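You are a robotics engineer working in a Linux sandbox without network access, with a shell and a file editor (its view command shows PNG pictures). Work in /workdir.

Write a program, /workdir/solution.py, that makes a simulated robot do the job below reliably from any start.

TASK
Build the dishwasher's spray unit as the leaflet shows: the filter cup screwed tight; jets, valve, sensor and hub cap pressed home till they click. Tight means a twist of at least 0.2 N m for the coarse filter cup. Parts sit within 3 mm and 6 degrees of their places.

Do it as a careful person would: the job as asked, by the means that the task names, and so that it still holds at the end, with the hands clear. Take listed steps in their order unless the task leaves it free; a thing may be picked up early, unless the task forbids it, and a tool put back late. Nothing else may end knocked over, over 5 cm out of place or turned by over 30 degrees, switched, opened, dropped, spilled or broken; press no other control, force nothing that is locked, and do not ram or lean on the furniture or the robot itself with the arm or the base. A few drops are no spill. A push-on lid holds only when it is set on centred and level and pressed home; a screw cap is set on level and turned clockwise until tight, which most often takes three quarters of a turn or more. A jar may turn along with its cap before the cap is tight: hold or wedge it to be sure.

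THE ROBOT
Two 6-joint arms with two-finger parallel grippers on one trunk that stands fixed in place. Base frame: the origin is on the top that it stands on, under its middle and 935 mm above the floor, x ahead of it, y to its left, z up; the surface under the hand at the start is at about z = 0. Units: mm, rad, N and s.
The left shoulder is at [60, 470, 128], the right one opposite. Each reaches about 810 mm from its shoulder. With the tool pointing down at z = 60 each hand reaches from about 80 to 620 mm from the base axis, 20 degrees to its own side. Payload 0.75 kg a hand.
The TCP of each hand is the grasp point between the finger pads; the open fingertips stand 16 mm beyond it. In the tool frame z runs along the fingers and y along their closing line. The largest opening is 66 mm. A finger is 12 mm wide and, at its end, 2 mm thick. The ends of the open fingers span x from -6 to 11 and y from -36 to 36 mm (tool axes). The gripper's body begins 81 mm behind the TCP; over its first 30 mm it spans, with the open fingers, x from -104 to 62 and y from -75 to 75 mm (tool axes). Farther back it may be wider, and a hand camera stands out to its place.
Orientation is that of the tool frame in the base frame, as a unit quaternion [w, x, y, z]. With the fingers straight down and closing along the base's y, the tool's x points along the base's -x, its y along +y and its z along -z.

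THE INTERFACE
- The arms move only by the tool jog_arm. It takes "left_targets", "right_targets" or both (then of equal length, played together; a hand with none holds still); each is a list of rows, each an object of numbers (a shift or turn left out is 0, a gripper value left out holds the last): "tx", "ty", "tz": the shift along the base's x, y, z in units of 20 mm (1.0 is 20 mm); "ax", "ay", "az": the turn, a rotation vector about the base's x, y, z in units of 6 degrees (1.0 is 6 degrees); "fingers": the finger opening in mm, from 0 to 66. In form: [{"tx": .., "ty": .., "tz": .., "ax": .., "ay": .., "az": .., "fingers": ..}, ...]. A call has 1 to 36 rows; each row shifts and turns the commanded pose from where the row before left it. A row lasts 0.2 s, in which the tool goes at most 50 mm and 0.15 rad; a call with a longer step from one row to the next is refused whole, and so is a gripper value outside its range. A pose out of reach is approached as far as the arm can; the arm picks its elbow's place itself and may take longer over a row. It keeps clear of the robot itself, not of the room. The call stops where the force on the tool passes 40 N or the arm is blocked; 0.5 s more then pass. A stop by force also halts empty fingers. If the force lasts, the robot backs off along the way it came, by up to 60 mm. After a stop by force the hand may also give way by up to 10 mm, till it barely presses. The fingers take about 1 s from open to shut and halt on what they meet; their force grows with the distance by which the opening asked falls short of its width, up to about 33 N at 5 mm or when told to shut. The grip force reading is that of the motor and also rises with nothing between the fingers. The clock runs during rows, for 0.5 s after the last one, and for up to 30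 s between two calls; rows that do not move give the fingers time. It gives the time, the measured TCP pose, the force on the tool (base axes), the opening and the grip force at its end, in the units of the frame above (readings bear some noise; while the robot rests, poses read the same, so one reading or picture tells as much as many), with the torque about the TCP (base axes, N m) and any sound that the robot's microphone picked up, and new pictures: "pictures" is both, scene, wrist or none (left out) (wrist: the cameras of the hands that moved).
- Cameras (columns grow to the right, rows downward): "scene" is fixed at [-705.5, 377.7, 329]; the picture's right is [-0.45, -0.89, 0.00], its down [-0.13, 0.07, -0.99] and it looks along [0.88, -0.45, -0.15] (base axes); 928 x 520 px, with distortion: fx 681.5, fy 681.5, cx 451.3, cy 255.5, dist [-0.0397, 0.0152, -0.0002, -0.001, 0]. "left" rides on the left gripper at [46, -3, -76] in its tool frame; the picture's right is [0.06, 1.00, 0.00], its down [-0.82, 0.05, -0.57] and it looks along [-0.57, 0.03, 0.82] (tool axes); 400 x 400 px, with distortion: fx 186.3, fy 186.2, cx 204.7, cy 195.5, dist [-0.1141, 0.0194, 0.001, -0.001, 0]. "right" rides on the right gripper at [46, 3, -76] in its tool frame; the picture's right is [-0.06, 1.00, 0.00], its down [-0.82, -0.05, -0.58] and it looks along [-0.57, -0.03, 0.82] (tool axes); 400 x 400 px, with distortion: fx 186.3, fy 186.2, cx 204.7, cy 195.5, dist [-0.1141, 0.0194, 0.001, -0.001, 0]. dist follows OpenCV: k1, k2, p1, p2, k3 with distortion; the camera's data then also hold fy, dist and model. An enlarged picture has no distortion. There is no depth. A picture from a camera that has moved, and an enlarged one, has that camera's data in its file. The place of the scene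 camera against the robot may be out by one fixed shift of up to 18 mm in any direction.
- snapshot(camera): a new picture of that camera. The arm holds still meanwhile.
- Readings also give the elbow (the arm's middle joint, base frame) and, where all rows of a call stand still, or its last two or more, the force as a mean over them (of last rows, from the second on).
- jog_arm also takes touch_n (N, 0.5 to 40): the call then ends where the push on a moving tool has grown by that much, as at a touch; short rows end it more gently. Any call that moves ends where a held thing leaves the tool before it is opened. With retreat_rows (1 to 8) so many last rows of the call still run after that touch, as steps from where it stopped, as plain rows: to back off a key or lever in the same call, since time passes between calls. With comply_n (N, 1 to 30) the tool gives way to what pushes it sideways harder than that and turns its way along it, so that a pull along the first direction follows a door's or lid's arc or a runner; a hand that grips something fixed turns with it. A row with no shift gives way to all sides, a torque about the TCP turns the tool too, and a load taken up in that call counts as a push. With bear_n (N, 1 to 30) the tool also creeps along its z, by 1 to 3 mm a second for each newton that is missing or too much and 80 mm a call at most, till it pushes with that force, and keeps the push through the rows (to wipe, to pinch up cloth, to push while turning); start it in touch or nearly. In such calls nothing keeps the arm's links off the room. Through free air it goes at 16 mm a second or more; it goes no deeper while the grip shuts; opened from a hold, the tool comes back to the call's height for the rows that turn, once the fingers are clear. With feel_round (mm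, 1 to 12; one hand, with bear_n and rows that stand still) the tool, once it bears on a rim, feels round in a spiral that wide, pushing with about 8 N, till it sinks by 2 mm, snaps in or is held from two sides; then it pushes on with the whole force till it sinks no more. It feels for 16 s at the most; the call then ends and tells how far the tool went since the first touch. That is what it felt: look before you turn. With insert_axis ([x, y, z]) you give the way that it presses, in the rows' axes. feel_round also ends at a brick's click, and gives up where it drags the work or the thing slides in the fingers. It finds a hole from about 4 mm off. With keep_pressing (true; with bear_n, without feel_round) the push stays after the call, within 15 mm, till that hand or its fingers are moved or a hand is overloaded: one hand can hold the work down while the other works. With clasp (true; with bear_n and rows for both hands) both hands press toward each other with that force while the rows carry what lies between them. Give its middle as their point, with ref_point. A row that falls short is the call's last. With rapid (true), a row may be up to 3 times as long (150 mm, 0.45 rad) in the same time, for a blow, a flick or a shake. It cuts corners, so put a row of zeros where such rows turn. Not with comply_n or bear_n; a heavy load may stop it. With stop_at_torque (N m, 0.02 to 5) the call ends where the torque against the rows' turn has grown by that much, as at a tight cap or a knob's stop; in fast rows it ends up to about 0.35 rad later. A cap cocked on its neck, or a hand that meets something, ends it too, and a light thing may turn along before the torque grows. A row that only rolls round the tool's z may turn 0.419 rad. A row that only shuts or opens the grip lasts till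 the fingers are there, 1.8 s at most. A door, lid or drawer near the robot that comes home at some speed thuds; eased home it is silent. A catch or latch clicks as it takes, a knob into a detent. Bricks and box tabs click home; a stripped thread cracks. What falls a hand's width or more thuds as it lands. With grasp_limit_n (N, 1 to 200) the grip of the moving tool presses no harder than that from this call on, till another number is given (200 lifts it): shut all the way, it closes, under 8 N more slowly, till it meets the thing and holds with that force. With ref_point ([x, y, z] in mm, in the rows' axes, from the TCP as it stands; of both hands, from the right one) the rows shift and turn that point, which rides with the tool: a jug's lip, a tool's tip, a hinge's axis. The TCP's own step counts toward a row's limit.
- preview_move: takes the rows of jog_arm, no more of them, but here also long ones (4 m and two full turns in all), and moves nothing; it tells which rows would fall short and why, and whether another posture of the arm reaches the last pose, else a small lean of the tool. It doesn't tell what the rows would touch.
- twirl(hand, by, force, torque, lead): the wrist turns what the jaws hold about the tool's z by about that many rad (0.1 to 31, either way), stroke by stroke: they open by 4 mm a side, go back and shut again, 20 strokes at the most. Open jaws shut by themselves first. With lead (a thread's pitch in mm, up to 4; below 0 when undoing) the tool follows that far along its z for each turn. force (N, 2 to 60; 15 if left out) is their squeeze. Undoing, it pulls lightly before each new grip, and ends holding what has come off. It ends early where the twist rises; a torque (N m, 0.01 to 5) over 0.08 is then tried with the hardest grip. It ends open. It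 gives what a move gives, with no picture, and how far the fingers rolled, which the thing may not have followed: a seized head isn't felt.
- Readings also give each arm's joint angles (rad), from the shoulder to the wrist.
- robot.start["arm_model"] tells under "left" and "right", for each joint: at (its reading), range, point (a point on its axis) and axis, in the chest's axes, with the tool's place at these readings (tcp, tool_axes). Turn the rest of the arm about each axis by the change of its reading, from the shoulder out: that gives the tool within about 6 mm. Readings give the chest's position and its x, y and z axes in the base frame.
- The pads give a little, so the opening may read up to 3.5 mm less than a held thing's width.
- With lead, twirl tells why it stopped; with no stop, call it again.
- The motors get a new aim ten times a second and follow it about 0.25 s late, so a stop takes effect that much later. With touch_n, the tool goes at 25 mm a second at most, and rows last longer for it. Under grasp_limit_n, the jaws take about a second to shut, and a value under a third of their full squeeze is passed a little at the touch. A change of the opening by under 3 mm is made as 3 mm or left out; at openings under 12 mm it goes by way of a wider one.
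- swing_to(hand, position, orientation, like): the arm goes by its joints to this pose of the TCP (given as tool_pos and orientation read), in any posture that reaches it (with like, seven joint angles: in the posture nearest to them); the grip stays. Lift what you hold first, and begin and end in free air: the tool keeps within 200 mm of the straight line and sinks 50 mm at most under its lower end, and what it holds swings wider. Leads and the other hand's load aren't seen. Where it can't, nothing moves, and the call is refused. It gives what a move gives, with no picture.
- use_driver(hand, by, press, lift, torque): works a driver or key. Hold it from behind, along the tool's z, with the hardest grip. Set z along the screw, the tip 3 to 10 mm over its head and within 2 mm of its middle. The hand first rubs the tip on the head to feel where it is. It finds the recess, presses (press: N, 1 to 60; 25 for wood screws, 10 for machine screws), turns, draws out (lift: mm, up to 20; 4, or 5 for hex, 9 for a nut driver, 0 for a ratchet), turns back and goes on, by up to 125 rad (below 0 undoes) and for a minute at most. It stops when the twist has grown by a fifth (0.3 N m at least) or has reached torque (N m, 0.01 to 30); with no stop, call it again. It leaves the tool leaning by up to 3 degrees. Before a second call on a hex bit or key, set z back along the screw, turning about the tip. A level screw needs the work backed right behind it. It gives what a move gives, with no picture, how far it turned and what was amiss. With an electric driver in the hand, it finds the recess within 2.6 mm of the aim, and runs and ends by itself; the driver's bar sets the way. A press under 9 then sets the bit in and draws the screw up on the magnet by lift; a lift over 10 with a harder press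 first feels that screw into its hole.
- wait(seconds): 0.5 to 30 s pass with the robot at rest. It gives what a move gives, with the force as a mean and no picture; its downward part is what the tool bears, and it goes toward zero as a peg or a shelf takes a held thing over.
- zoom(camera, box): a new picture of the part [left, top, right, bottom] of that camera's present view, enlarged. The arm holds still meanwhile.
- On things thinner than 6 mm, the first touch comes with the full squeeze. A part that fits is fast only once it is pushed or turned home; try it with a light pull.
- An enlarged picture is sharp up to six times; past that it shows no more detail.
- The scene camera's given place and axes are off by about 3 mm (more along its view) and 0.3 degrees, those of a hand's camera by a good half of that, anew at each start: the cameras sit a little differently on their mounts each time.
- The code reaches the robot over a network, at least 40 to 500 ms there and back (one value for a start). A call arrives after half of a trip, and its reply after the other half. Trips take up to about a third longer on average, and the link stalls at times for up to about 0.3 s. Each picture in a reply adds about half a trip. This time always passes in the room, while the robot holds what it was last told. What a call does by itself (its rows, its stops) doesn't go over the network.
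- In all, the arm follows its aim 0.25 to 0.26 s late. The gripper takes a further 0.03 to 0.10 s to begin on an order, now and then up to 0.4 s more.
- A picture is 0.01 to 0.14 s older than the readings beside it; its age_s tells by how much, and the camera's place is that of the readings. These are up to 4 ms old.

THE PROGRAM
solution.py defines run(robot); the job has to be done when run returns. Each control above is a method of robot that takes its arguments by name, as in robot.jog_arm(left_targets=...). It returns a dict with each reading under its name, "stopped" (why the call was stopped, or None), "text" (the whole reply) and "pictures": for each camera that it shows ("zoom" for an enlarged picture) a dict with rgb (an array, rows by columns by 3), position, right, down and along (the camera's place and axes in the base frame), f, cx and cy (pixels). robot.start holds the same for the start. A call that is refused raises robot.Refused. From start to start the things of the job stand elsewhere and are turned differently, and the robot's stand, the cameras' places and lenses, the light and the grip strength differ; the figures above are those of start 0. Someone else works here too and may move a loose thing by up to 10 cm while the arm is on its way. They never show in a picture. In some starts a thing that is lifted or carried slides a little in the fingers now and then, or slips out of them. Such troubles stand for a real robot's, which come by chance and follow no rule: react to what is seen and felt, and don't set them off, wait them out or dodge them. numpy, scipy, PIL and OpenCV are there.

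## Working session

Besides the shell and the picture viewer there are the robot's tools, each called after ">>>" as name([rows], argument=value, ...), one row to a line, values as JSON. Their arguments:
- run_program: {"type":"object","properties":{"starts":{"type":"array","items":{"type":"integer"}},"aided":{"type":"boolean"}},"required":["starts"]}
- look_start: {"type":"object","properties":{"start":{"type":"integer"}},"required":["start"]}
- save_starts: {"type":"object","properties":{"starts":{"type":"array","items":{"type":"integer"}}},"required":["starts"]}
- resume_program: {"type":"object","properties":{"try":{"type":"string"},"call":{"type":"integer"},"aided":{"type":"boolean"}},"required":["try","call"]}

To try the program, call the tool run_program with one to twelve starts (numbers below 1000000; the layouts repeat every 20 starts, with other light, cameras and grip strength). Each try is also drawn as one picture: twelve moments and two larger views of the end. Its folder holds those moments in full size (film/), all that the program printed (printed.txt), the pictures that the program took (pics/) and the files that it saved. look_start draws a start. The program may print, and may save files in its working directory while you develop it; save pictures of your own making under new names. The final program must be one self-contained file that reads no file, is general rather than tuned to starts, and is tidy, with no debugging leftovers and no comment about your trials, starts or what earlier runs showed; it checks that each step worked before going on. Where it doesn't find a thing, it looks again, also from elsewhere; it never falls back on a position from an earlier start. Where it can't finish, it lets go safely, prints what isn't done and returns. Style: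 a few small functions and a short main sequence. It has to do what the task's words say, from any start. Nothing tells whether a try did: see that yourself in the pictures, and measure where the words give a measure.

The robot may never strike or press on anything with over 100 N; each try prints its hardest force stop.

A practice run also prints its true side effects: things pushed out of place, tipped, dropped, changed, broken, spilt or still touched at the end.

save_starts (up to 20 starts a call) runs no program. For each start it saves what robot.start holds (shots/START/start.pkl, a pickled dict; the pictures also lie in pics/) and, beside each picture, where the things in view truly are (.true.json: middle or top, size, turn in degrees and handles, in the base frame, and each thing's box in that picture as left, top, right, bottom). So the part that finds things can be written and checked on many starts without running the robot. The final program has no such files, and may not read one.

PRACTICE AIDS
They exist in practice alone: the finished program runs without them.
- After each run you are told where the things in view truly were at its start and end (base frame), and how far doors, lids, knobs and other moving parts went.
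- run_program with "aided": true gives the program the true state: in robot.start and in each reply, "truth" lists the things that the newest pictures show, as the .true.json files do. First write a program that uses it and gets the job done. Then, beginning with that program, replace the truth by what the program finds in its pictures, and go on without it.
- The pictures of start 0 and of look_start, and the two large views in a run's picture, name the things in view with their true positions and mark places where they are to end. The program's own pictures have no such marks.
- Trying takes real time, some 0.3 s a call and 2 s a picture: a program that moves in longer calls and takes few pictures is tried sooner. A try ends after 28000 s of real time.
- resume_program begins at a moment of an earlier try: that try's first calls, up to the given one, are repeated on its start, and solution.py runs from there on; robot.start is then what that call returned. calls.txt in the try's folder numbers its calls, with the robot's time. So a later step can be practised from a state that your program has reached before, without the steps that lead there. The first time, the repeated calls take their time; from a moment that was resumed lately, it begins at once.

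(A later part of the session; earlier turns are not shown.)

>>> run_program(starts=[1,2,3,4,5])

```text
start 1: the program ran to its end; ended at 1866 s after 891 calls; force stops 0; side effects: sp jet8 is still touched; picture: runs/025_start1/film.png
truly, at the start (base frame, mm): dishwasher sump middle [252.0, -54.0, 67.0], turned -178.0 degrees; fine filter tube middle [410.0, -244.0, 23.0], turned -7.0 degrees; flat strainer middle [393.0, -444.0, 10.0], turned -89.0 degrees; hub seal middle [402.0, -65.0, 4.0], turned -161.0 degrees; bearing ring middle [238.0, -473.0, 5.0], turned -75.0 degrees; bare spray arm middle [503.0, -229.0, 9.0], turned -88.0 degrees; thrust ring middle [245.0, -202.0, 4.0], turned -140.0 degrees; drain check valve middle [220.0, 76.0, 12.0], turned -95.0 degrees; water sensor middle [317.0, 128.0, 10.0], turned 142.0 degrees; coarse filter cup middle [259.0, -327.0, 26.0], turned 80.0 degrees; wash jet middle [66.0, 32.0, 7.0], turned -75.0 degrees; wash jet middle [387.0, 64.0, 7.0], turned 77.0 degrees; wash jet middle [182.0, 125.0, 7.0], turned 135.0 degrees; drive jet middle [296.0, 57.0, 7.0], turned 160.0 degrees; wash jet middle [380.0, 207.0, 7.0], turned -58.0 degrees; wash jet middle [372.0, 148.0, 7.0], turned 143.0 degrees
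truly, at the end (base frame, mm): dishwasher sump middle [252.0, -54.0, 67.0], turned -177.0 degrees; fine filter tube middle [195.0, -59.0, 35.0], turned 18.0 degrees; flat strainer middle [235.0, -58.0, 55.0], turned -178.0 degrees; hub seal middle [277.0, -57.0, 86.0], turned -92.0 degrees; bearing ring middle [277.0, -56.0, 95.0], turned -2.0 degrees; bare spray arm middle [277.0, -56.0, 109.0], turned -175.0 degrees; thrust ring middle [276.0, -56.0, 122.0], turned -112.0 degrees; drain check valve middle [339.0, -18.0, 58.0], turned -100.0 degrees; water sensor middle [343.0, -99.0, 59.0], turned -29.0 degrees; coarse filter cup middle [195.0, -60.0, 47.0], turned 162.0 degrees; wash jet middle [227.0, -61.0, 123.0], turned 128.0 degrees; wash jet middle [396.0, -46.0, 122.0], turned 106.0 degrees; wash jet middle [326.0, -52.0, 122.0], turned -50.0 degrees; drive jet middle [431.0, -43.0, 122.0], turned -31.0 degrees; wash jet middle [157.0, -67.0, 123.0], turned 71.0 degrees; wash jet middle [361.0, -49.0, 122.0], turned 82.0 degrees
Not done: drive jet

start 2: the program ran to its end; ended at 446 s after 243 calls; force stops 0; side effects: none; picture: runs/025_start2/film.png
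truly, at the start (base frame, mm): dishwasher sump middle [253.0, -112.0, 67.0], turned -135.0 degrees; fine filter tube middle [257.0, -306.0, 23.0], turned -59.0 degrees; flat strainer middle [394.0, -422.0, 10.0], turned -91.0 degrees; hub seal middle [366.0, 104.0, 4.0], turned -3.0 degrees; bearing ring middle [243.0, -488.0, 5.0], turned -92.0 degrees; bare spray arm middle [499.0, -223.0, 9.0], turned -89.0 degrees; drain check valve middle [228.0, 69.0, 12.0], turned -97.0 degrees; water sensor middle [431.0, -135.0, 10.0], turned -44.0 degrees; coarse filter cup middle [287.0, -403.0, 35.0], turned -90.0 degrees; wash jet middle [256.0, 174.0, 7.0], turned -62.0 degrees; wash jet middle [352.0, 323.0, 7.0], turned -7.0 degrees; wash jet middle [122.0, 295.0, 7.0], turned -153.0 degrees; drive jet middle [356.0, 154.0, 7.0], turned 81.0 degrees; wash jet middle [274.0, 360.0, 7.0], turned 5.0 degrees; wash jet middle [275.0, 103.0, 7.0], turned 48.0 degrees; wash jet middle [312.0, 238.0, 7.0], turned -93.0 degrees
truly, at the end (base frame, mm): dishwasher sump middle [253.0, -112.0, 67.0], turned -135.0 degrees; fine filter tube middle [216.0, -154.0, 35.0], turned -37.0 degrees; flat strainer middle [394.0, -422.0, 10.0], turned -91.0 degrees; hub seal middle [366.0, 104.0, 4.0], turned -3.0 degrees; bearing ring middle [243.0, -488.0, 5.0], turned -92.0 degrees; bare spray arm middle [499.0, -223.0, 9.0], turned -89.0 degrees; thrust ring middle [496.0, -468.0, 4.0], turned 159.0 degrees; drain check valve middle [293.0, -26.0, 57.0], turned -97.0 degrees; water sensor middle [351.0, -83.0, 59.0], turned -33.0 degrees; coarse filter cup middle [287.0, -403.0, 35.0], turned -90.0 degrees; wash jet middle [256.0, 174.0, 7.0], turned -62.0 degrees; wash jet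 middle [122.0, 295.0, 7.0], turned -153.0 degrees; drive jet middle [356.0, 154.0, 7.0], turned 81.0 degrees; wash jet middle [274.0, 360.0, 7.0], turned 5.0 degrees; wash jet middle [275.0, 103.0, 7.0], turned 48.0 degrees; wash jet middle [312.0, 238.0, 7.0], turned -93.0 degrees
Not done: strainer, filter cup, hub seal, bearing ring, spray arm, thrust ring, hub cap, wash jet, wash jet, wash jet, wash jet, wash jet, wash jet, drive jet, drive jet

start 3: the program ran to its end; ended at 1259 s after 666 calls; force stops 0; side effects: sp arm is still touched; sp jet2 is still touched; picture: runs/025_start3/film.png
truly, at the start (base frame, mm): dishwasher sump middle [294.0, -103.0, 67.0], turned 127.0 degrees; fine filter tube middle [236.0, -299.0, 23.0], turned 176.0 degrees; flat strainer middle [389.0, -432.0, 10.0], turned -87.0 degrees; hub seal middle [252.0, 237.0, 4.0], turned 28.0 degrees; bearing ring middle [230.0, -397.0, 5.0], turned -81.0 degrees; bare spray arm middle [493.0, -230.0, 9.0], turned -91.0 degrees; thrust ring middle [311.0, -285.0, 4.0], turned -99.0 degrees; drain check valve middle [230.0, 63.0, 12.0], turned -95.0 degrees; water sensor middle [303.0, 141.0, 10.0], turned 40.0 degrees; coarse filter cup middle [417.0, -307.0, 26.0], turned -81.0 degrees; wash jet middle [454.0, -33.0, 7.0], turned -9.0 degrees; wash jet middle [351.0, 157.0, 7.0], turned 60.0 degrees; wash jet middle [275.0, 314.0, 7.0], turned 7.0 degrees; drive jet middle [254.0, 115.0, 7.0], turned -118.0 degrees; wash jet middle [399.0, 61.0, 7.0], turned -83.0 degrees; wash jet middle [307.0, 183.0, 7.0], turned 0.0 degrees
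truly, at the end (base frame, mm): dishwasher sump middle [286.0, -92.0, 67.0], turned 127.0 degrees; flat strainer middle [274.0, -81.0, 55.0], turned 127.0 degrees; bare spray arm middle [299.0, -114.0, 109.0], turned -51.0 degrees; thrust ring middle [299.0, -114.0, 122.0], turned 78.0 degrees; drain check valve middle [365.0, -144.0, 57.0], turned -131.0 degrees; water sensor middle [300.0, -193.0, 59.0], turned -6.0 degrees; coarse filter cup middle [249.0, -48.0, 47.0], turned 75.0 degrees; wash jet middle [374.0, -208.0, 119.0], turned -52.0 degrees; wash jet middle [233.0, -27.0, 155.0], turned -178.0 degrees; wash jet middle [275.0, 314.0, 7.0], turned 7.0 degrees; drive jet middle [254.0, 115.0, 7.0], turned -118.0 degrees; wash jet middle [197.0, 137.0, 7.0], turned -60.0 degrees; wash jet middle [307.0, 183.0, 7.0], turned 0.0 degrees; wash jet middle [375.0, 209.0, 7.0], turned 12.0 degrees; hub cap middle [298.0, -114.0, 137.0], turned -33.0 degrees; spray unit leaflet middle [669.0, -270.0, 133.0], turned -79.0 degrees
Not done: wash jet, wash jet, wash jet, wash jet, wash jet, drive jet, drive jet

start 4: the program ran to its end; ended at 766 s after 398 calls; force stops 0; side effects: none; picture: runs/025_start4/film.png
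truly, at the start (base frame, mm): dishwasher sump middle [274.0, -113.0, 67.0], turned -89.0 degrees; fine filter tube middle [416.0, -303.0, 23.0], turned 115.0 degrees; flat strainer middle [407.0, -478.0, 10.0], turned -80.0 degrees; hub seal middle [336.0, 255.0, 4.0], turned 172.0 degrees; bearing ring middle [235.0, -463.0, 5.0], turned -86.0 degrees; bare spray arm middle [523.0, -257.0, 9.0], turned -91.0 degrees; thrust ring middle [346.0, -311.0, 4.0], turned 73.0 degrees; drain check valve middle [226.0, 105.0, 12.0], turned -76.0 degrees; water sensor middle [351.0, 73.0, 10.0], turned 177.0 degrees; coarse filter cup middle [265.0, -348.0, 26.0], turned 51.0 degrees; wash jet middle [462.0, -41.0, 7.0], turned 11.0 degrees; wash jet middle [306.0, 66.0, 7.0], turned 115.0 degrees; wash jet middle [275.0, 105.0, 7.0], turned -6.0 degrees; drive jet middle [303.0, 174.0, 7.0], turned 19.0 degrees; wash jet middle [343.0, 163.0, 7.0], turned 65.0 degrees; wash jet middle [457.0, -158.0, 7.0], turned 140.0 degrees
truly, at the end (base frame, mm): dishwasher sump middle [273.0, -114.0, 67.0], turned -89.0 degrees; fine filter tube middle [277.0, -171.0, 35.0], turned 139.0 degrees; flat strainer middle [278.0, -131.0, 55.0], turned -89.0 degrees; hub seal middle [275.0, -89.0, 86.0], turned 30.0 degrees; bearing ring middle [276.0, -89.0, 95.0], turned -5.0 degrees; bare spray arm middle [523.0, -257.0, 9.0], turned -91.0 degrees; thrust ring middle [346.0, -311.0, 4.0], turned 73.0 degrees; drain check valve middle [239.0, -26.0, 57.0], turned -98.0 degrees; water sensor middle [321.0, -24.0, 59.0], turned 88.0 degrees; coarse filter cup middle [277.0, -171.0, 47.0], turned -94.0 degrees; wash jet middle [462.0, -41.0, 7.0], turned 11.0 degrees; wash jet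 middle [288.0, 229.0, 7.0], turned 29.0 degrees; wash jet middle [241.0, 182.0, 7.0], turned -150.0 degrees; drive jet middle [303.0, 174.0, 7.0], turned 19.0 degrees; wash jet middle [343.0, 163.0, 7.0], turned 65.0 degrees; wash jet middle [457.0, -158.0, 7.0], turned 140.0 degrees
Not done: spray arm, thrust ring, hub cap, wash jet, wash jet, wash jet, wash jet, wash jet, wash jet, drive jet, drive jet

start 5: the program ran to its end; ended at 964 s after 546 calls; force stops 0; side effects: dish rack is still touched; picture: runs/025_start5/film.png
truly, at the start (base frame, mm): dishwasher sump middle [289.0, -125.0, 67.0], turned -17.0 degrees; fine filter tube middle [277.0, -278.0, 23.0], turned -89.0 degrees; flat strainer middle [389.0, -432.0, 10.0], turned -87.0 degrees; hub seal middle [376.0, 69.0, 4.0], turned -6.0 degrees; bearing ring middle [233.0, -474.0, 5.0], turned -93.0 degrees; bare spray arm middle [495.0, -239.0, 9.0], turned -92.0 degrees; thrust ring middle [411.0, -287.0, 4.0], turned 108.0 degrees; drain check valve middle [229.0, 42.0, 12.0], turned -88.0 degrees; water sensor middle [283.0, 35.0, 10.0], turned 134.0 degrees; coarse filter cup middle [287.0, -383.0, 26.0], turned 15.0 degrees; wash jet middle [413.0, 13.0, 7.0], turned 112.0 degrees; wash jet middle [354.0, 142.0, 7.0], turned -108.0 degrees; wash jet middle [287.0, 186.0, 7.0], turned 77.0 degrees; drive jet middle [334.0, 325.0, 7.0], turned -169.0 degrees; wash jet middle [346.0, 228.0, 7.0], turned 124.0 degrees; wash jet middle [347.0, 188.0, 7.0], turned 119.0 degrees
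truly, at the end (base frame, mm): dishwasher sump middle [289.0, -128.0, 67.0], turned -18.0 degrees; fine filter tube middle [344.0, -142.0, 35.0], turned -107.0 degrees; flat strainer middle [305.0, -131.0, 55.0], turned -18.0 degrees; hub seal middle [266.0, -117.0, 86.0], turned -109.0 degrees; bearing ring middle [266.0, -116.0, 95.0], turned -31.0 degrees; bare spray arm middle [266.0, -117.0, 109.0], turned 162.0 degrees; thrust ring middle [266.0, -116.0, 122.0], turned 135.0 degrees; drain check valve middle [194.0, -132.0, 57.0], turned -106.0 degrees; water sensor middle [219.0, -53.0, 59.0], turned 44.0 degrees; coarse filter cup middle [344.0, -142.0, 47.0], turned 5.0 degrees; wash jet middle [383.0, -370.0, 7.0], turned 29.0 degrees; wash jet middle [354.0, 142.0, 7.0], turned -108.0 degrees; wash jet middle [287.0, 186.0, 7.0], turned 77.0 degrees; drive jet middle [334.0, 325.0, 7.0], turned -169.0 degrees; wash jet middle [346.0, 228.0, 7.0], turned 124.0 degrees; wash jet middle [347.0, 188.0, 7.0], turned 119.0 degrees
Not done: wash jet, wash jet, wash jet, wash jet, wash jet, wash jet, drive jet, drive jet
```

```bash
cd /workdir && ls runs | tail -8 && wc -l src/*.py && for s in 1 2 3 4 5; do echo "##### $s"; ./lg 025_start$s 200 | grep -E "TROUBLE|CRASH|FITTED|PRESSED|TIGHT|Not done" | cut -c1-220; done
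```

```text
023_start2
023_start3
024_start3
025_start1
025_start2
025_start3
025_start4
025_start5
  122 src/a_geom.py
  190 src/b_shape.py
  137 src/c_vision.py
  211 src/d_hand.py
  142 src/e_room.py
  118 src/f_find.py
  132 src/g_survey.py
  138 src/h_plan.py
  296 src/i_work.py
   55 src/j_main.py
   80 src/z_dev.py
 1621 total
##### 1
 121 258.2 FITTED sensor True 0.79 61 [ 0. -0. 0.1 0. 0. 0. ] guide 0.56 60 [ 0.3 -0. -0.1]
 156 311.9 FITTED valve False 0.55 56 [ 0.1 -0.3 0.3 7.9 -2.6 -0.4] guide 0.90 60 [-0.3 0.3 -0. ]
 176 342.5 PRESSED valve True 0.28 9.00 0.84 57 [ 0. 0.1 0.2 5.1 -1.8 -0.3] guide 0.90 61 [ 0. 0.2 -0.2]
 203 390.6 FITTED filter tube True 0.84 296 [-0.1 0.2 3.2 0.4 -0.2 0.1] guide 0.71 55 [-0.1 0.4 -0.4]
 236 458.5 FITTED strainer True 0.69 159 [-0. 0.3 0.6 -0.1 0.4 -0. ] guide 0.72 290 [-0.2 -0.2 0.7]
 255 500.5 FITTED filter cup False 0.94 80 [ 0.4 -0. -0.4 -0. -0.5 -0. ] guide 0.00 0 [0. 0. 0.]
 297 575.8 TIGHT 0.91 58 [ 0.9 -0.2 -4.1 -0.8 0.5 -0.3] guide 0.00 0 [0. 0. 0.]
 327 622.5 FITTED hub seal False 0.23 220 [ 0.2 0.2 -1.3 0. 0.2 -0.5] guide 0.71 197 [-0.3 0.3 1.2]
 359 669.7 PRESSED hub seal False -0.07 25.60 0.86 216 [ 0.3 0.1 -1. 1.9 -0.2 -0.5] guide 0.78 176 [0.2 0.3 0.1]
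 378 706.2 FITTED bearing ring True 0.83 226 [-0.2 0.4 -1. -0.2 -0. 0.2] guide 0.65 188 [ 0. -0.8 1.4]
 428 815.6 FITTED spray arm True 0.63 209 [ 0.1 -0.2 -2. -0.5 -0.1 -0.1] guide 0.80 85 [-0.2 -0.4 0.2]
 446 847.7 FITTED thrust ring True 0.88 267 [ 0. -0.2 -1.1 0.3 0.2 -0.3] guide 0.80 142 [0.1 0.3 0.9]
 473 893.2 FITTED hub cap True 0.84 240 [ 0.8 1.4 -2.4 0.3 0.2 0.4] guide 0.77 40 [-0.5 -1. 1.9]
 509 961.1 FITTED wash jet True 0.77 87 [ 0.4 -0.7 -0.2 -2.3 -1.9 0. ] guide 0.48 71 [ 0.5 -1.4 -0.6]
 559 1077.4 FITTED wash jet True 0.91 96 [ 0.1 0.6 -0.2 1.4 -0.2 0.1] guide 0.59 66 [0.9 0.4 0.3]
 602 1168.5 FITTED wash jet True 0.54 117 [ 0.6 0.2 -0.2 -11.2 6.9 0.3] guide 0.52 72 [-1.2 -1.4 0.2]
 638 1243.2 FITTED wash jet True 0.92 90 [ 0.4 0.2 0.1 0.4 -1.1 -0.1] guide 0.75 152 [ 1. 0.2 -0.6]
 674 1326.4 FITTED wash jet True 0.84 96 [-0.4 0.3 0. 1.2 1.4 -0.1] guide 0.75 100 [ 0.5 0.9 -1.3]
 717 1424.5 FITTED wash jet True 0.94 92 [ 0. -0.1 -0.3 0.2 0.2 0. ] guide 0.50 93 [0.8 1.7 0. ]
 721 1442.1 TROUBLE the drive jet is not where it was
 810 1621.7 FITTED drive jet True 0.76 92 [ 0.1 0.7 0.2 2.8 -0.5 0. ] guide 0.96 64 [ 1. 1.2 -0.5]
 843 1728.2 TROUBLE no clear way for the left hand
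 866 1795.4 TROUBLE no clear way for the left hand
 891 1866.3 TROUBLE no clear way for the left hand
##### 2
 118 248.0 FITTED sensor True 0.87 59 [-0. 0. -0.2 0.6 0.1 0. ] guide 0.71 58 [ 0.7 0.3 -0.7]
 147 294.1 FITTED valve True 0.85 62 [ 0. -0. -0.2 -0.4 -0.4 0. ] guide 0.91 63 [ 0.6 -0.2 0.1]
 171 336.9 FITTED filter tube True 0.84 294 [ 0.1 -0.1 3.3 0.3 -0.3 0.9] guide 0.74 46 [-0. 0.8 -0.2]
 171 336.9 TROUBLE no way to take the strainer to its place
 207 389.9 TROUBLE no way to take the strainer to its place
 243 445.6 TROUBLE no way to take the strainer to its place
##### 3
 138 293.7 FITTED sensor True 0.86 58 [0. 0. 0.1 0.3 0.3 0. ] guide 0.67 64 [0.3 0.5 0.1]
 167 338.5 FITTED valve True 0.69 62 [-0.1 0.1 -0.1 1.5 -0.4 0.1] guide 0.84 63 [-0. 1. 0.4]
 188 374.9 FITTED filter tube True 0.73 296 [ 0.2 -0. 2. 0.4 -0.1 -1.9] guide 0.88 40 [ 0.2 -0.3 0.8]
 221 437.7 FITTED strainer True 0.78 159 [ 0.4 -0.1 0.5 0.3 0.4 0.1] guide 0.74 289 [0.1 0.3 0.5]
 228 454.5 TROUBLE the fingers missed the filter cup
 253 501.5 FITTED filter cup False 0.93 80 [-0. -0. -0.9 -0.6 -0.4 0.1] guide 0.00 0 [0. 0. 0.]
 298 574.2 TIGHT 0.91 59 [ 0.2 -1. -4.4 -0.1 -0.4 -0.2] guide 0.00 0 [0. 0. 0.]
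 323 614.1 FITTED hub seal False 0.34 225 [-0.7 -0.3 -0.1 -0.2 -0.2 0.1] guide 0.62 183 [-0.2 0.4 1.8]
 358 668.6 PRESSED hub seal False -1.11 25.70 0.83 225 [ 0.1 -0.1 -1.6 1.7 -0.6 -0.2] guide 0.89 177 [0. 0.1 1. ]
 381 706.2 FITTED bearing ring True 0.89 221 [ 0.4 0.6 -0.6 0. 0. -0.2] guide 0.78 168 [0. 0.1 1. ]
 400 748.5 TROUBLE the right hand did not arrive
 430 807.3 TROUBLE stopped in row 6 (right hand): the held thing left the tool; the commanded pose is now the measured one
 487 893.5 FITTED spray arm True 0.76 207 [ 0.2 0.1 -1.3 -0.2 0.2 -0. ] guide 0.78 128 [-0.2 -0.7 0.2]
 509 936.0 FITTED thrust ring True 0.87 268 [ 0.4 0.3 -0.3 0. 0. -0.1] guide 0.77 132 [-0.2 0.3 0.2]
 539 978.7 FITTED hub cap True 0.77 240 [-0.1 0.2 -1.1 0.2 0. -0.2] guide 0.76 31 [0. 0.2 0.9]
 590 1087.2 FITTED wash jet True 0.85 93 [ 0.3 -0.3 -0.2 0.7 -0. 0. ] guide 0.74 120 [ 0.3 -0.1 -1. ]
 610 1130.3 TROUBLE the spray arm is not where it was
 637 1192.0 TROUBLE the spray arm is not where it was
 666 1258.5 TROUBLE the spray arm is not where it was
##### 4
 120 253.7 FITTED sensor True 0.86 57 [-0. 0. -0. -0.4 0.5 0. ] guide 0.79 63 [-0.5 0.7 -0.6]
 149 300.5 FITTED valve True 0.80 61 [ 0. 0.1 -0.2 0.2 0.1 -0. ] guide 0.88 68 [ 0.7 -0.6 -0.6]
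 169 338.7 FITTED filter tube True 0.73 296 [ 0.1 0.1 3.2 0.1 -0.4 0.2] guide 0.69 56 [-0.3 0.6 -0.9]
 198 395.1 FITTED strainer True 0.78 153 [ 0.6 -0.9 0.5 -0.6 -0.1 0.1] guide 0.70 279 [ 0.7 0.3 -0.2]
 221 442.5 FITTED filter cup False 0.95 80 [ 0.5 0.3 -0.8 -0.1 0.3 0.5] guide 0.00 0 [0. 0. 0.]
 265 521.4 TIGHT 0.83 59 [ 0.1 0.7 -4.8 0.5 -0.8 -0.2] guide 0.00 0 [0. 0. 0.]
 294 569.5 FITTED hub seal False 0.18 225 [ 0.1 0.8 3.1 -2. -0.3 -0. ] guide 0.66 170 [ 0. -1.4 -0.5]
 327 626.1 PRESSED hub seal False -0.63 25.40 0.75 204 [-0.3 0.5 -1.9 1.2 0.6 0.2] guide 0.84 181 [-0.2 0.4 0.4]
 347 662.9 FITTED bearing ring True 0.84 217 [-0.2 0.5 0. -0.1 0.5 0.3] guide 0.69 190 [0.3 0.4 0.4]
 394 759.5 TROUBLE no clear way for the right hand
 396 762.5 TROUBLE no clear way for the right hand
 398 765.9 TROUBLE no clear way for the right hand
##### 5
 123 258.7 FITTED sensor True 0.79 58 [ 0.1 0. -0. -0.3 0.4 0. ] guide 0.67 62 [-0.4 0.4 -0.3]
 155 308.5 FITTED valve True 0.75 62 [-0.1 -0.1 0.2 0.4 -0.4 -0. ] guide 0.89 63 [-0.2 1. -0.1]
 223 412.1 FITTED filter tube True 0.80 296 [ 0.3 0.3 1.9 0.3 -0.2 0.9] guide 0.84 41 [-0.3 0.4 0.9]
 253 465.1 FITTED strainer True 0.69 155 [-0.9 -1. 0.9 0.1 -0.4 -0.1] guide 0.68 296 [ 1.1 -0.5 0.7]
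 271 498.8 FITTED filter cup False 0.92 80 [ 0.1 -0.1 0. 0.3 0.3 1.1] guide 0.00 0 [0. 0. 0.]
 313 570.7 TIGHT 0.85 59 [-0.1 -1.5 -4.2 1.3 0.6 0.3] guide 0.00 0 [0. 0. 0.]
 340 612.2 FITTED hub seal False 0.21 219 [-0.4 -0.4 0.5 0.5 0.2 0.1] guide 0.66 158 [-0.2 0.2 0.3]
 377 661.9 PRESSED hub seal False -0.33 25.50 0.79 223 [ 0.1 0. -0.7 1.7 -0.1 -0.2] guide 0.79 173 [0.1 0.2 0. ]
 399 699.5 FITTED bearing ring True 0.86 219 [ 0.4 0.6 -0.3 -0.1 0.1 0. ] guide 0.76 167 [-0. 0.1 0.5]
 416 733.6 TROUBLE the spray arm is not where it was
 475 825.1 FITTED spray arm True 0.56 206 [-0.1 -0.4 -2.1 -0.1 -0.5 -0.1] guide 0.69 132 [ 0. -0.9 -0. ]
 496 858.9 FITTED thrust ring True 0.90 264 [ 0.4 0.5 -0.7 0.1 0.1 -0.2] guide 0.86 131 [-0. 0.1 0.3]
 529 907.8 FITTED hub cap True 0.72 240 [ 0.2 -0.2 -0.7 0. 0.3 -0.8] guide 0.73 34 [-0.1 0.2 0.8]
 534 929.7 TROUBLE the left hand did not arrive
 540 946.8 TROUBLE the left hand did not arrive
 546 963.9 TROUBLE the left hand did not arrive
```

```bash
cd /workdir && cat src/a_geom.py src/b_shape.py src/c_vision.py
```

```text
"""Builds the dishwasher's spray unit in the leaflet's order, guided by the two hand cameras."""
from dataclasses import dataclass, field
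from functools import cache
from heapq import heappop, heappush
from itertools import combinations, count, cycle

import cv2
import numpy as np
from numpy.linalg import inv, norm
from scipy.optimize import least_squares
from scipy.spatial import cKDTree
from scipy.spatial.transform import Rotation

X, Y, Z = np.eye(3)
DEG = np.pi / 180


class Trouble(Exception):
    """A step did not work."""


# ---------------------------------------------------------------- poses (4 x 4 matrices, mm)

def pose(at=(0, 0, 0), turn=(0, 0, 0)):
    out = np.eye(4)
    out[:3, :3], out[:3, 3] = cv2.Rodrigues(np.array(turn, float))[0], at
    return out


def put(frame, points):
    return np.asarray(points) @ frame[:3, :3].T + frame[:3, 3]


def moved(frame, step):
    """The frame shifted by step[:3] and turned about its origin by step[3:], in the outer axes."""
    out = pose(turn=step[3:]) @ frame if len(step) > 3 else frame.copy()
    out[:3, 3] = frame[:3, 3] + step[:3]
    return out


def up(frame, rise):
    return moved(frame, rise * Z)


def gap(start, end):
    """The step that takes one frame to the other."""
    return np.r_[end[:3, 3] - start[:3, 3], Rotation.from_matrix(end[:3, :3] @ start[:3, :3].T).as_rotvec()]


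def unit(v):
    return v / (norm(v, axis=-1, keepdims=True) + 1e-12)


def bearing(v):
    return np.arctan2(v[..., 1], v[..., 0])


def turns(number):
    return np.arange(number) * 2 * np.pi / number


@cache
def spins(number):
    return np.array([pose(turn=angle * Z) for angle in turns(number)])


def circle(x, y, z, r):
    return spins(36)[:, :3, 0] * r + (x, y, z)


def steps(start, end, stride):
    return np.linspace(start, end, int(np.ceil(np.max(abs(np.subtract(end, start)) / stride))) + 1)


def grid(*axes):
    return np.stack(np.meshgrid(*axes, indexing='ij'), -1).reshape(-1, len(axes)).astype(float)


# ---------------------------------------------------------------- the arms' geometry

SIDES = {'left': -1, 'right': 1}
UPPER_ARM, ELBOW_CRANK, FOREARM, HAND_LENGTH = 305.9, 0.1966, 300.0, 199.8
LOWEST = np.array([-3.05, -1.81, 0.2, -3.05, -1.83, -3.05])
HIGHEST = np.array([3.05, 1.22, 3.1, 3.05, 2.19, 3.05])


def attitude(heading, tilt=0.0):
    """The tool pointing down, then tilted toward the heading about the line on which its fingers close."""
    return pose(turn=heading * Z) @ pose(turn=(np.pi - tilt) * Y)


def shoulder(side):
    return np.array([60.0, -470 * side, 128])


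def chain(side, q):
    """The tool's pose, and each joint's place and axis."""
    axes = (side * Z, Y, Y, side * Z, Y, side * Z)
    links = (shoulder(side), 0 * Z, UPPER_ARM * (np.sin(ELBOW_CRANK) * X + np.cos(ELBOW_CRANK) * Z),
             FOREARM * Z, 0 * Z, 0 * Z)
    frame, joints = np.eye(4), []
    for link, axis, angle in zip(links, axes, q):
        frame = frame @ pose(link, axis * angle)
        joints.append((frame[:3, 3], frame[:3, :3] @ axis))
    return frame @ pose(HAND_LENGTH * Z), *np.swapaxes(joints, 0, 1)


def joints_for(side, tool):
    """The joint angles for one tool pose or many. Where the arm is too short, the elbow is stretched past its limit."""
    wrist = tool[..., :3, 3] - HAND_LENGTH * tool[..., :3, 2] - shoulder(side)
    bend = np.arccos(np.clip(((wrist ** 2).sum(-1) - UPPER_ARM ** 2 - FOREARM ** 2) / (2 * UPPER_ARM * FOREARM), -1, 1))
    lean = np.arccos(unit(wrist)[..., 2]) - np.arctan2(FOREARM * np.sin(bend), UPPER_ARM + FOREARM * np.cos(bend))
    rest = Rotation.from_euler('zy', -np.stack([bearing(wrist), lean + bend], -1)).as_matrix() @ tool[..., :3, :3]
    return np.stack([side * bearing(wrist), lean - ELBOW_CRANK, bend + ELBOW_CRANK, side * bearing(rest[..., 2]),
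                     np.arccos(np.clip(rest[..., 2, 2], -1, 1)), side * np.arctan2(rest[..., 2, 1], -rest[..., 2, 0])], -1)


def weight_torques(side, q):
    """What the arm's own weight asks of each joint (N m)."""
    tool, places, axes = chain(side, q)
    lumps = ((2, 8.7, places[2]), (3, 4.0, places[3]), (6, 7.4, put(tool, (-12, 0, -120))))
    return sum((np.arange(6) < n) * np.cross(axes, at - places)[:, 2] * -weight / 1000 for n, weight, at in lumps)


# ---------------------------------------------------------------- shapes

ANY, LIGHT, DARK = (0, 0, 0), (0.33, 0.33, 0.33), (-0.33, -0.33, -0.33)
RED, BROWN, ORANGE, YELLOW, GREEN, SKY, BLUE = (tuple(np.cos(hue * DEG - turns(3))) for hue in (3, 17, 24, 50, 123, 207, 215))


def cloud(slices, spacing):
    """Points that fill a body which is given by slices (z, x range, y range)."""
    return np.vstack([grid(steps(*row[1:3], spacing), steps(*row[3:], spacing), row[:1])
                      for a, b in zip(slices, slices[1:]) for row in steps(np.hstack(a), np.hstack(b), spacing)])


@dataclass
class Solid:
    """An upright drum (size: its radius) or block (size: its half sides). Its outline is seen by its tint."""
    low: float
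    high: float
    size: object
    tint: tuple = None
    x: float = 0
    y: float = 0
    bevel: float = 0
    bore: float = 0

    def corners(self):
        levels = ((self.low, self.bevel), (self.low + self.bevel, 0), (self.high - self.bevel, 0), (self.high, self.bevel))
        if np.ndim(self.size):
            return np.vstack([grid((-1, 1), (-1, 1), [z]) * (*np.subtract(self.size, less), 1) + (self.x, self.y, 0)
                              for z, less in levels])
        return np.vstack([circle(self.x, self.y, z, self.size - less) for z, less in levels])

    def slices(self):
        half_x, half_y = np.broadcast_to(self.size, 2)
        return [(z, (self.x - half_x, self.x + half_x), (self.y - half_y, self.y + half_y)) for z in (self.low, self.high)]

    def distance(self, points):
        x, y, z = points[..., 0] - self.x, points[..., 1] - self.y, points[..., 2]
        if np.ndim(self.size):
            across = np.maximum(abs(x) - self.size[0], abs(y) - self.size[1])
        else:
            across = np.sqrt(x * x + y * y) - self.size
        along = np.maximum(self.low - z, z - self.high)
        outside = np.maximum(np.maximum(across, along), 0.707 * (across + along + self.bevel))
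        return np.maximum(outside, self.bore - np.sqrt(x * x + y * y)) if self.bore else outside


@dataclass(eq=False)
class Shape:
    """A kind of part. Its frame lies in its foot, with z toward its top."""
    name: str
    solids: list
    rims: list = ()           # (points, tint) of the edges that show on its upper faces
    marks: list = ()          # (middle, inner radius, outer radius, tint) of the patches that give it away from above
    grip: tuple = None        # the point between the pads
    width: float = 0          # how wide it is there
    bite: float = 5           # how far the fingertips go past that point
    squeeze: float = 200      # the most that the grip may press (N)
    spins: int = 16           # how many turns about its axis are told apart that all look alike
    lies: float = None        # the tilt at which it lies on its side
    disc: float = None        # the radius of the disc that tells its top from its foot

    def __post_init__(self):
        self.height = max(solid.high for solid in self.solids)
        self.corners = np.vstack([solid.corners() for solid in self.solids])
        self.points = np.vstack([cloud(solid.slices(), 16) for solid in self.solids])
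        self.flip = pose(self.height * Z, np.pi * X)
        self.reach = norm(self.points - self.height / 2 * Z, axis=1).max()

    def span(self, grasp):
        """How wide it is between the fingers of a tool with this pose in its frame."""
        return self.height if abs(grasp[2, 1]) > 0.5 else self.width

    def gape(self, grasp, play=11):
        return min(self.span(grasp) + play, 66)

    def resting(self, place, heading, tilt=0.0):
        """Its pose when it rests on that place with its top tilted toward the heading."""
        frame = pose(place, heading * Z) @ pose(turn=tilt * Y) @ pose(-self.height / 2 * Z)
        return up(frame, place[2] - put(frame, self.corners)[:, 2].min())


@dataclass(eq=False)
class Thing:
    shape: Shape
    pose: np.ndarray
    floor: float = 0                              # the height of what it rests on while it is loose
    bears: list = field(default_factory=list)     # the things that are fitted to it
    seat: object = None                           # where it is fitted itself
    is_home: bool = False
    discs: tuple = ((), ())                       # how clearly each look at its top, and at its foot, showed a disc

    def move_to(self, frame):
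        for thing in self.bears:
            thing.move_to(frame @ inv(self.pose) @ thing.pose)
        self.pose = frame

    def reverse(self):
        """Takes its other end for its top."""
        self.pose, self.discs = self.pose @ self.shape.flip, self.discs[::-1]

    def rested(self):
        """Its pose, set right for a thing that rests on its floor."""
        tilt = self.shape.lies if self.is_lying else np.arccos(np.sign(self.axis[2]))
        heading = bearing(self.axis) if self.is_lying else bearing(self.pose[:, 1]) - np.pi / 2
        return self.shape.resting((*self.middle[:2], self.floor), heading, tilt)

    @property
    def is_lying(self):
        return abs(self.axis[2]) < 0.7

    def family(self):
        return [self] + [member for thing in self.bears for member in thing.family()]

    @property
    def at(self):
        return self.pose[:3, 3]

    @property
    def axis(self):
        return self.pose[:3, 2]

    @property
    def middle(self):
        return self.at + self.axis * self.shape.height / 2

    @property
    def points(self):
        return put(self.pose, self.shape.points)


def clearance(points, things):
    """Each point's distance from the nearest of the things, up to 70 mm."""
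    nearest, flat = np.full(points.shape[:-1], 70.0), points.reshape(-1, 3)
    low, high = flat.min(0), flat.max(0)
    for thing in things:
        if norm(thing.middle - np.clip(thing.middle, low, high)) < thing.shape.reach + 70:
            local = (points - thing.at) @ thing.pose[:3, :3]
            for solid in thing.shape.solids:
                nearest = np.minimum(nearest, solid.distance(local))
    return nearest


def ring(name, height, radius, bore, tint, bevel=0.5, **traits):
    rims = [(circle(0, 0, z, r), ANY) for z, r in ((height, radius - bevel), (height, bore + 1), (height - 1, bore), (1, bore))]
    return Shape(name, [Solid(0, height, radius, ANY if tint is LIGHT else tint, bevel=bevel, bore=bore)], rims,
                 [(height * Z, bore, radius, tint)], width=2 * radius, **traits)


def peg(name, levels, radius, tint, **traits):
    return Shape(name, [Solid(low, high, radius, tint, bevel=0.9) for low, high in zip(levels, levels[1:])], [],
                 [(1.3 * radius * Z, 0, 1.2 * radius, tint)], width=2 * radius, bite=5.3, lies=90 * DEG, **traits)


DECK, WELL = 44, 82
SENSOR_PORT, VALVE_PORT = (-64, 46), (-64, -36)
INNER_SOCKETS, END_SOCKETS = (-50, 50, -85, 85, -120, 120), (-155, 155)

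SUMP = Shape('sump',
             [Solid(0, DECK - 0.1, (111, 76), None, 25), Solid(DECK, 82, 16, ANY, bevel=1.5), Solid(81, 135, 10, ANY, bevel=1),
              Solid(DECK, 52, 13.4, GREEN, *SENSOR_PORT, bore=10.3), Solid(DECK, 52, 13.4, RED, *VALVE_PORT, bore=10.3)],
             [(grid((-85, 135), (-75, 75), [DECK]), LIGHT), (circle(WELL, 0, DECK, 26.6), DARK), (circle(0, 0, 135, 6.8), DARK)],
             [((*SENSOR_PORT, 54), 0, 14, GREEN), ((*VALVE_PORT, 54), 0, 14, RED), ((WELL, 0, DECK), 0, 26, DARK)], spins=1)
SENSOR = peg('sensor', (0, 28), 10, GREEN, grip=18 * Z, disc=5.1)
VALVE = peg('valve', (0, 24), 10, RED, grip=16 * Z, disc=6.8)
WASH_JET = peg('wash jet', (0, 6, 19), 7, BLUE, grip=13 * Z, disc=1.8)
DRIVE_JET = peg('drive jet', (0, 6, 19), 7, ORANGE, grip=13 * Z, disc=3.3)
TUBE = ring('filter tube', 47, 25.6, 20.4, LIGHT, 0.7, grip=41 * Z)
SEAL = ring('hub seal', 8, 16.1, 10.3, BROWN, 0.2, grip=4.5 * Z, bite=3, squeeze=7)
BEARING = ring('bearing ring', 10, 18, 10.4, LIGHT, grip=5.5 * Z, bite=3.5)
THRUST = ring('thrust ring', 8, 15, 10.4, YELLOW, grip=4.5 * Z, bite=3)
CAP = Shape('hub cap', [Solid(0, 14.5, 16, ANY), Solid(0, 17.5, 13)], [(circle(0, 0, 17.5, 13), ANY), (circle(0, 0, 14.5, 16), ANY)],
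            [(16 * Z, 0, 16, LIGHT)], grip=8 * Z, width=32, bite=4)
CUP = Shape('filter cup', [Solid(0, 47, 19.5, SKY, bevel=1.5), Solid(47, 51, 29, SKY, bevel=0.7), Solid(51, 70, 21)], [],
            [(38 * Z, 0, 32, SKY)], grip=49 * Z, width=58, lies=78 * DEG)
STRAINER = Shape('strainer', [Solid(0, 0.9, (37, 59), bore=17.1), Solid(0, 0.9, (39, 59), None, WELL, bore=26.9),
                              Solid(0, 0.9, (9, 59), None, 40), Solid(1, 21, (5.9, 19.7), ANY, 35, bevel=1)],
                 [(grid((-37, 121), (-59, 59), [1]), ANY), (circle(0, 0, 1, 17.1), ANY), (circle(WELL, 0, 1, 26.9), ANY)],
                 [(Z, 0, 17, DARK), (WELL * X + Z, 0, 27, DARK)], grip=(35, 0, 14), width=40, spins=1)
ARM = Shape('spray arm',
            [Solid(0, 18, 22, bore=10.3), Solid(0, 12.9, (172, 15))]
            + [Solid(13, 18.3, 10.2, ORANGE if x in END_SOCKETS else ANY, x, bore=7.3) for x in INNER_SOCKETS + END_SOCKETS],
            [(circle(0, 0, 18, 10.3), DARK), (circle(0, 0, 18, 21.9), LIGHT)]
            + [(circle(x, 0, 13.2, 5), DARK) for x in INNER_SOCKETS + END_SOCKETS],
            [((x, 0, 17), 0, 11, ORANGE) for x in END_SOCKETS], grip=9 * Z, width=44, spins=2)
TOP_WORKS = Shape('room for the spray arm', [Solid(95, 138, (178, 28)), Solid(95, 147, 25)])

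# In the order in which they are best told from all else.
KIT = [ARM, STRAINER, CUP, TUBE, THRUST, BEARING, CAP, SEAL, VALVE, SENSOR] + [DRIVE_JET] * 2 + [WASH_JET] * 6


# ---------------------------------------------------------------- measuring in a picture

class View:
    """A picture with the camera's pose, and the pixels that the fingers leave free."""

    def __init__(self, picture, camera, blinds=()):
        self.rgb = cv2.GaussianBlur(picture['rgb'].astype(np.float32), (0, 0), 0.7)
        self.camera, self.eye = camera, camera[:3, 3]
        self.f, self.centre = picture['f'], np.array([picture['cx'], picture['cy']])
        self.lens = picture.get('dist', (0, 0, 0, 0))[:4]
        self.free = np.zeros(self.rgb.shape[:2], np.uint8)
        self.free[3:-3, 3:-3] = 1
        self.free = self.free_of(blinds)

    def free_of(self, bodies):
        """The free pixels that none of these bodies, given by their corners, covers."""
        free = self.free.copy()
        for corners in bodies:
            corners = corners[(corners - self.eye) @ self.camera[:3, 2] > 5]
            if len(corners):
                cv2.fillConvexPoly(free, cv2.convexHull(self.pixels(corners).round().astype(np.int32)), 0)
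        return free

    def pixels(self, points):
        x, y, z = np.moveaxis((points - self.eye) @ self.camera[:3, :3], -1, 0)
        x, y = x / np.maximum(z, 1), y / np.maximum(z, 1)
        (k1, k2, p1, p2), r2 = self.lens, np.minimum(x * x + y * y, 4)
        stretch = 1 + r2 * (k1 + k2 * r2) + 2 * (p2 * x + p1 * y)
        return self.f * np.stack([x * stretch + p2 * r2, y * stretch + p1 * r2], -1) + self.centre

    def sample(self, pixels, image=None):
        image = self.rgb if image is None else image
        values = cv2.remap(image, np.float32(pixels).reshape(len(pixels), -1, 2), None, cv2.INTER_LINEAR)
        return values.reshape(pixels.shape[:-1] + image.shape[2:])

    def shows(self, points):
        return self.sample(self.pixels(points), self.free) > 0

    def scale(self, point):
        """Pixels to the millimetre at that point."""
        return self.f / max((point - self.eye) @ self.camera[:3, 2], 20)


def unhidden(view, points, things):
    """Which of the points the camera sees past the fingers and the things."""
    rays = unit(view.eye - points)
    at_feet = [((thing.at - points) @ thing.axis + 0.45) / np.maximum(rays @ thing.axis, 0.01) for thing in things]
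    ways = np.c_[np.tile(np.geomspace(1.2, 130, 40), (len(points), 1)), np.clip(at_feet, 1.2, 200).T]
    ways = np.minimum(ways, norm(view.eye - points, axis=1, keepdims=True))
    return view.shows(points) & (clearance(points[:, None] + rays[:, None] * ways[..., None], things).min(1) > -0.25)


def edges(view, thing, others=()):
    """Points on the thing's visible edges (in its frame), their outward picture normals and their tints."""
    shape, found = thing.shape, []
    loops = [(solid.corners(), solid.tint, True) for solid in shape.solids if solid.tint is not None]
    if (view.eye - thing.at) @ thing.axis > shape.height:
        loops += [(points, tint, False) for points, tint in shape.rims]
    for points, tint, is_outline in loops:
        pixels = view.pixels(put(thing.pose, points))
        order = cv2.convexHull(np.float32(pixels), returnPoints=False)[:, 0]
        order = np.r_[order, order[0]]
        way = np.r_[0, np.cumsum(norm(np.diff(pixels[order], axis=0), axis=1))]
        stops = np.linspace(0, way[-1], int(np.clip(way[-1] / 4, 16, 80)), endpoint=False)
        here, ahead, behind = (np.transpose([np.interp((stops + d) % way[-1], way, c) for c in points[order].T])
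                               for d in (0, 1, -1))
        tangent = unit(view.pixels(put(thing.pose, ahead)) - view.pixels(put(thing.pose, behind)))
        found.append(np.c_[here, tangent[:, 1], -tangent[:, 0], np.tile(tint, (len(here), 1))])
    found = np.vstack(found)
    found = found[unhidden(view, put(thing.pose, found[:, :3]), [thing, *others])]
    return found[:, :3], found[:, 3:5], found[:, 5:]


def contrast(view, pixels, normals, tints, width=0.8):
    """How strongly the picture changes across the edges: toward their tint, or in any way if they have none."""
    step = view.sample(pixels - width * normals[:, None]) - view.sample(pixels + width * normals[:, None])
    plain = np.sqrt((step ** 2).mean(-1))
    strength = np.where(tints.any(1)[:, None], np.maximum((step * tints[:, None]).sum(-1), 0), plain)
    return strength * view.sample(pixels, view.free)


def best_shift(view, pixels, normals, tints, reach):
    """The shift in the picture, within reach, that lays the edges on the most contrast."""
    stride = max(1.0, reach / 12)
    shifts = grid(*[np.arange(-np.ceil(reach / stride), np.ceil(reach / stride) + 1) * stride] * 2)
    strength = contrast(view, pixels[:, None] + shifts, normals, tints, stride)
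    return shifts[np.argmax((strength / (strength + 25)).mean(0) * (1 - 0.15 * (shifts ** 2).sum(1) / reach ** 2))]


def nearest_edges(view, pixels, normals, tints, reach):
    """For each point: how far along its normal the likeliest picture edge lies, and how much that counts."""
    offsets = np.arange(-2 * reach - 1, 2 * reach + 1.01, 0.5)
    strength = contrast(view, pixels[:, None] + normals[:, None] * offsets[:, None], normals, tints)
    before, middle, after = strength[:, :-2], strength[:, 1:-1], strength[:, 2:]
    peaks = middle * (middle >= before) * (middle > after) * (before * after > 0)
    pick = np.arange(len(pixels)), np.argmax(peaks * np.exp(-0.5 * (offsets[1:-1] / reach) ** 2), 1)
    fine = 0.25 * (before - after)[pick] / np.minimum((before - 2 * middle + after)[pick], -1e-6)
    return offsets[1:-1][pick[1]] + np.clip(fine, -0.5, 0.5), peaks[pick] ** 2 / (peaks[pick] ** 2 + 36)


@dataclass
class Fit:
    score: float = 0.0                # the share of the visible edges that the picture bears out
    pose: np.ndarray = None
    count: int = 0                    # how many edge points were visible
    certainty: np.ndarray = None      # information matrix of a step from the pose

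    def __lt__(self, other):
        return self.score < other.score


def fit(view, thing, doubt, search=0.0, others=()):
    """Fits the thing's edges to the picture. doubt: the spread of its pose (6, or 6 x n); search: mm to look around."""
    doubt = np.diag(doubt) if np.ndim(doubt) == 1 else doubt
    start, state, shift = thing.pose, np.zeros(doubt.shape[1]), np.zeros(2)
    scale = view.scale(thing.middle)
    for reach in np.geomspace(np.clip(1.5 * scale, 2.5, 8), np.clip(0.3 * scale, 0.9, 2), 6):
        points, normals, tints = edges(view, thing, others)
        if len(points) < 10:
            return Fit(0.0, start)
        points = put(thing.pose, points)
        pixels = view.pixels(points)
        if search:
            shift = best_shift(view, pixels, normals, tints, search * scale)
        offsets, weights = nearest_edges(view, pixels + shift, normals, tints, reach)
        slopes = np.transpose([((view.pixels(points + 0.1 * axis) - pixels) * normals).sum(1) / 0.1 for axis in (X, Y, Z)])
        slopes = np.c_[slopes, np.cross(points - thing.at, slopes)]
        levers, wanted, misses = slopes @ doubt, offsets + normals @ shift, offsets
        for _ in range(4):
            trust = weights / (1 + (misses / reach) ** 2) ** 2 / reach ** 2
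            step = np.linalg.solve(levers.T * trust @ levers + np.eye(len(state)), levers.T * trust @ wanted - state)
            misses = wanted - levers @ step
        state, shift, search = state + step, np.zeros(2), 0
        thing = Thing(thing.shape, moved(start, doubt @ state))
    return Fit(np.mean(weights * (abs(misses) < reach)), thing.pose, len(points), slopes.T * trust @ slopes)
```

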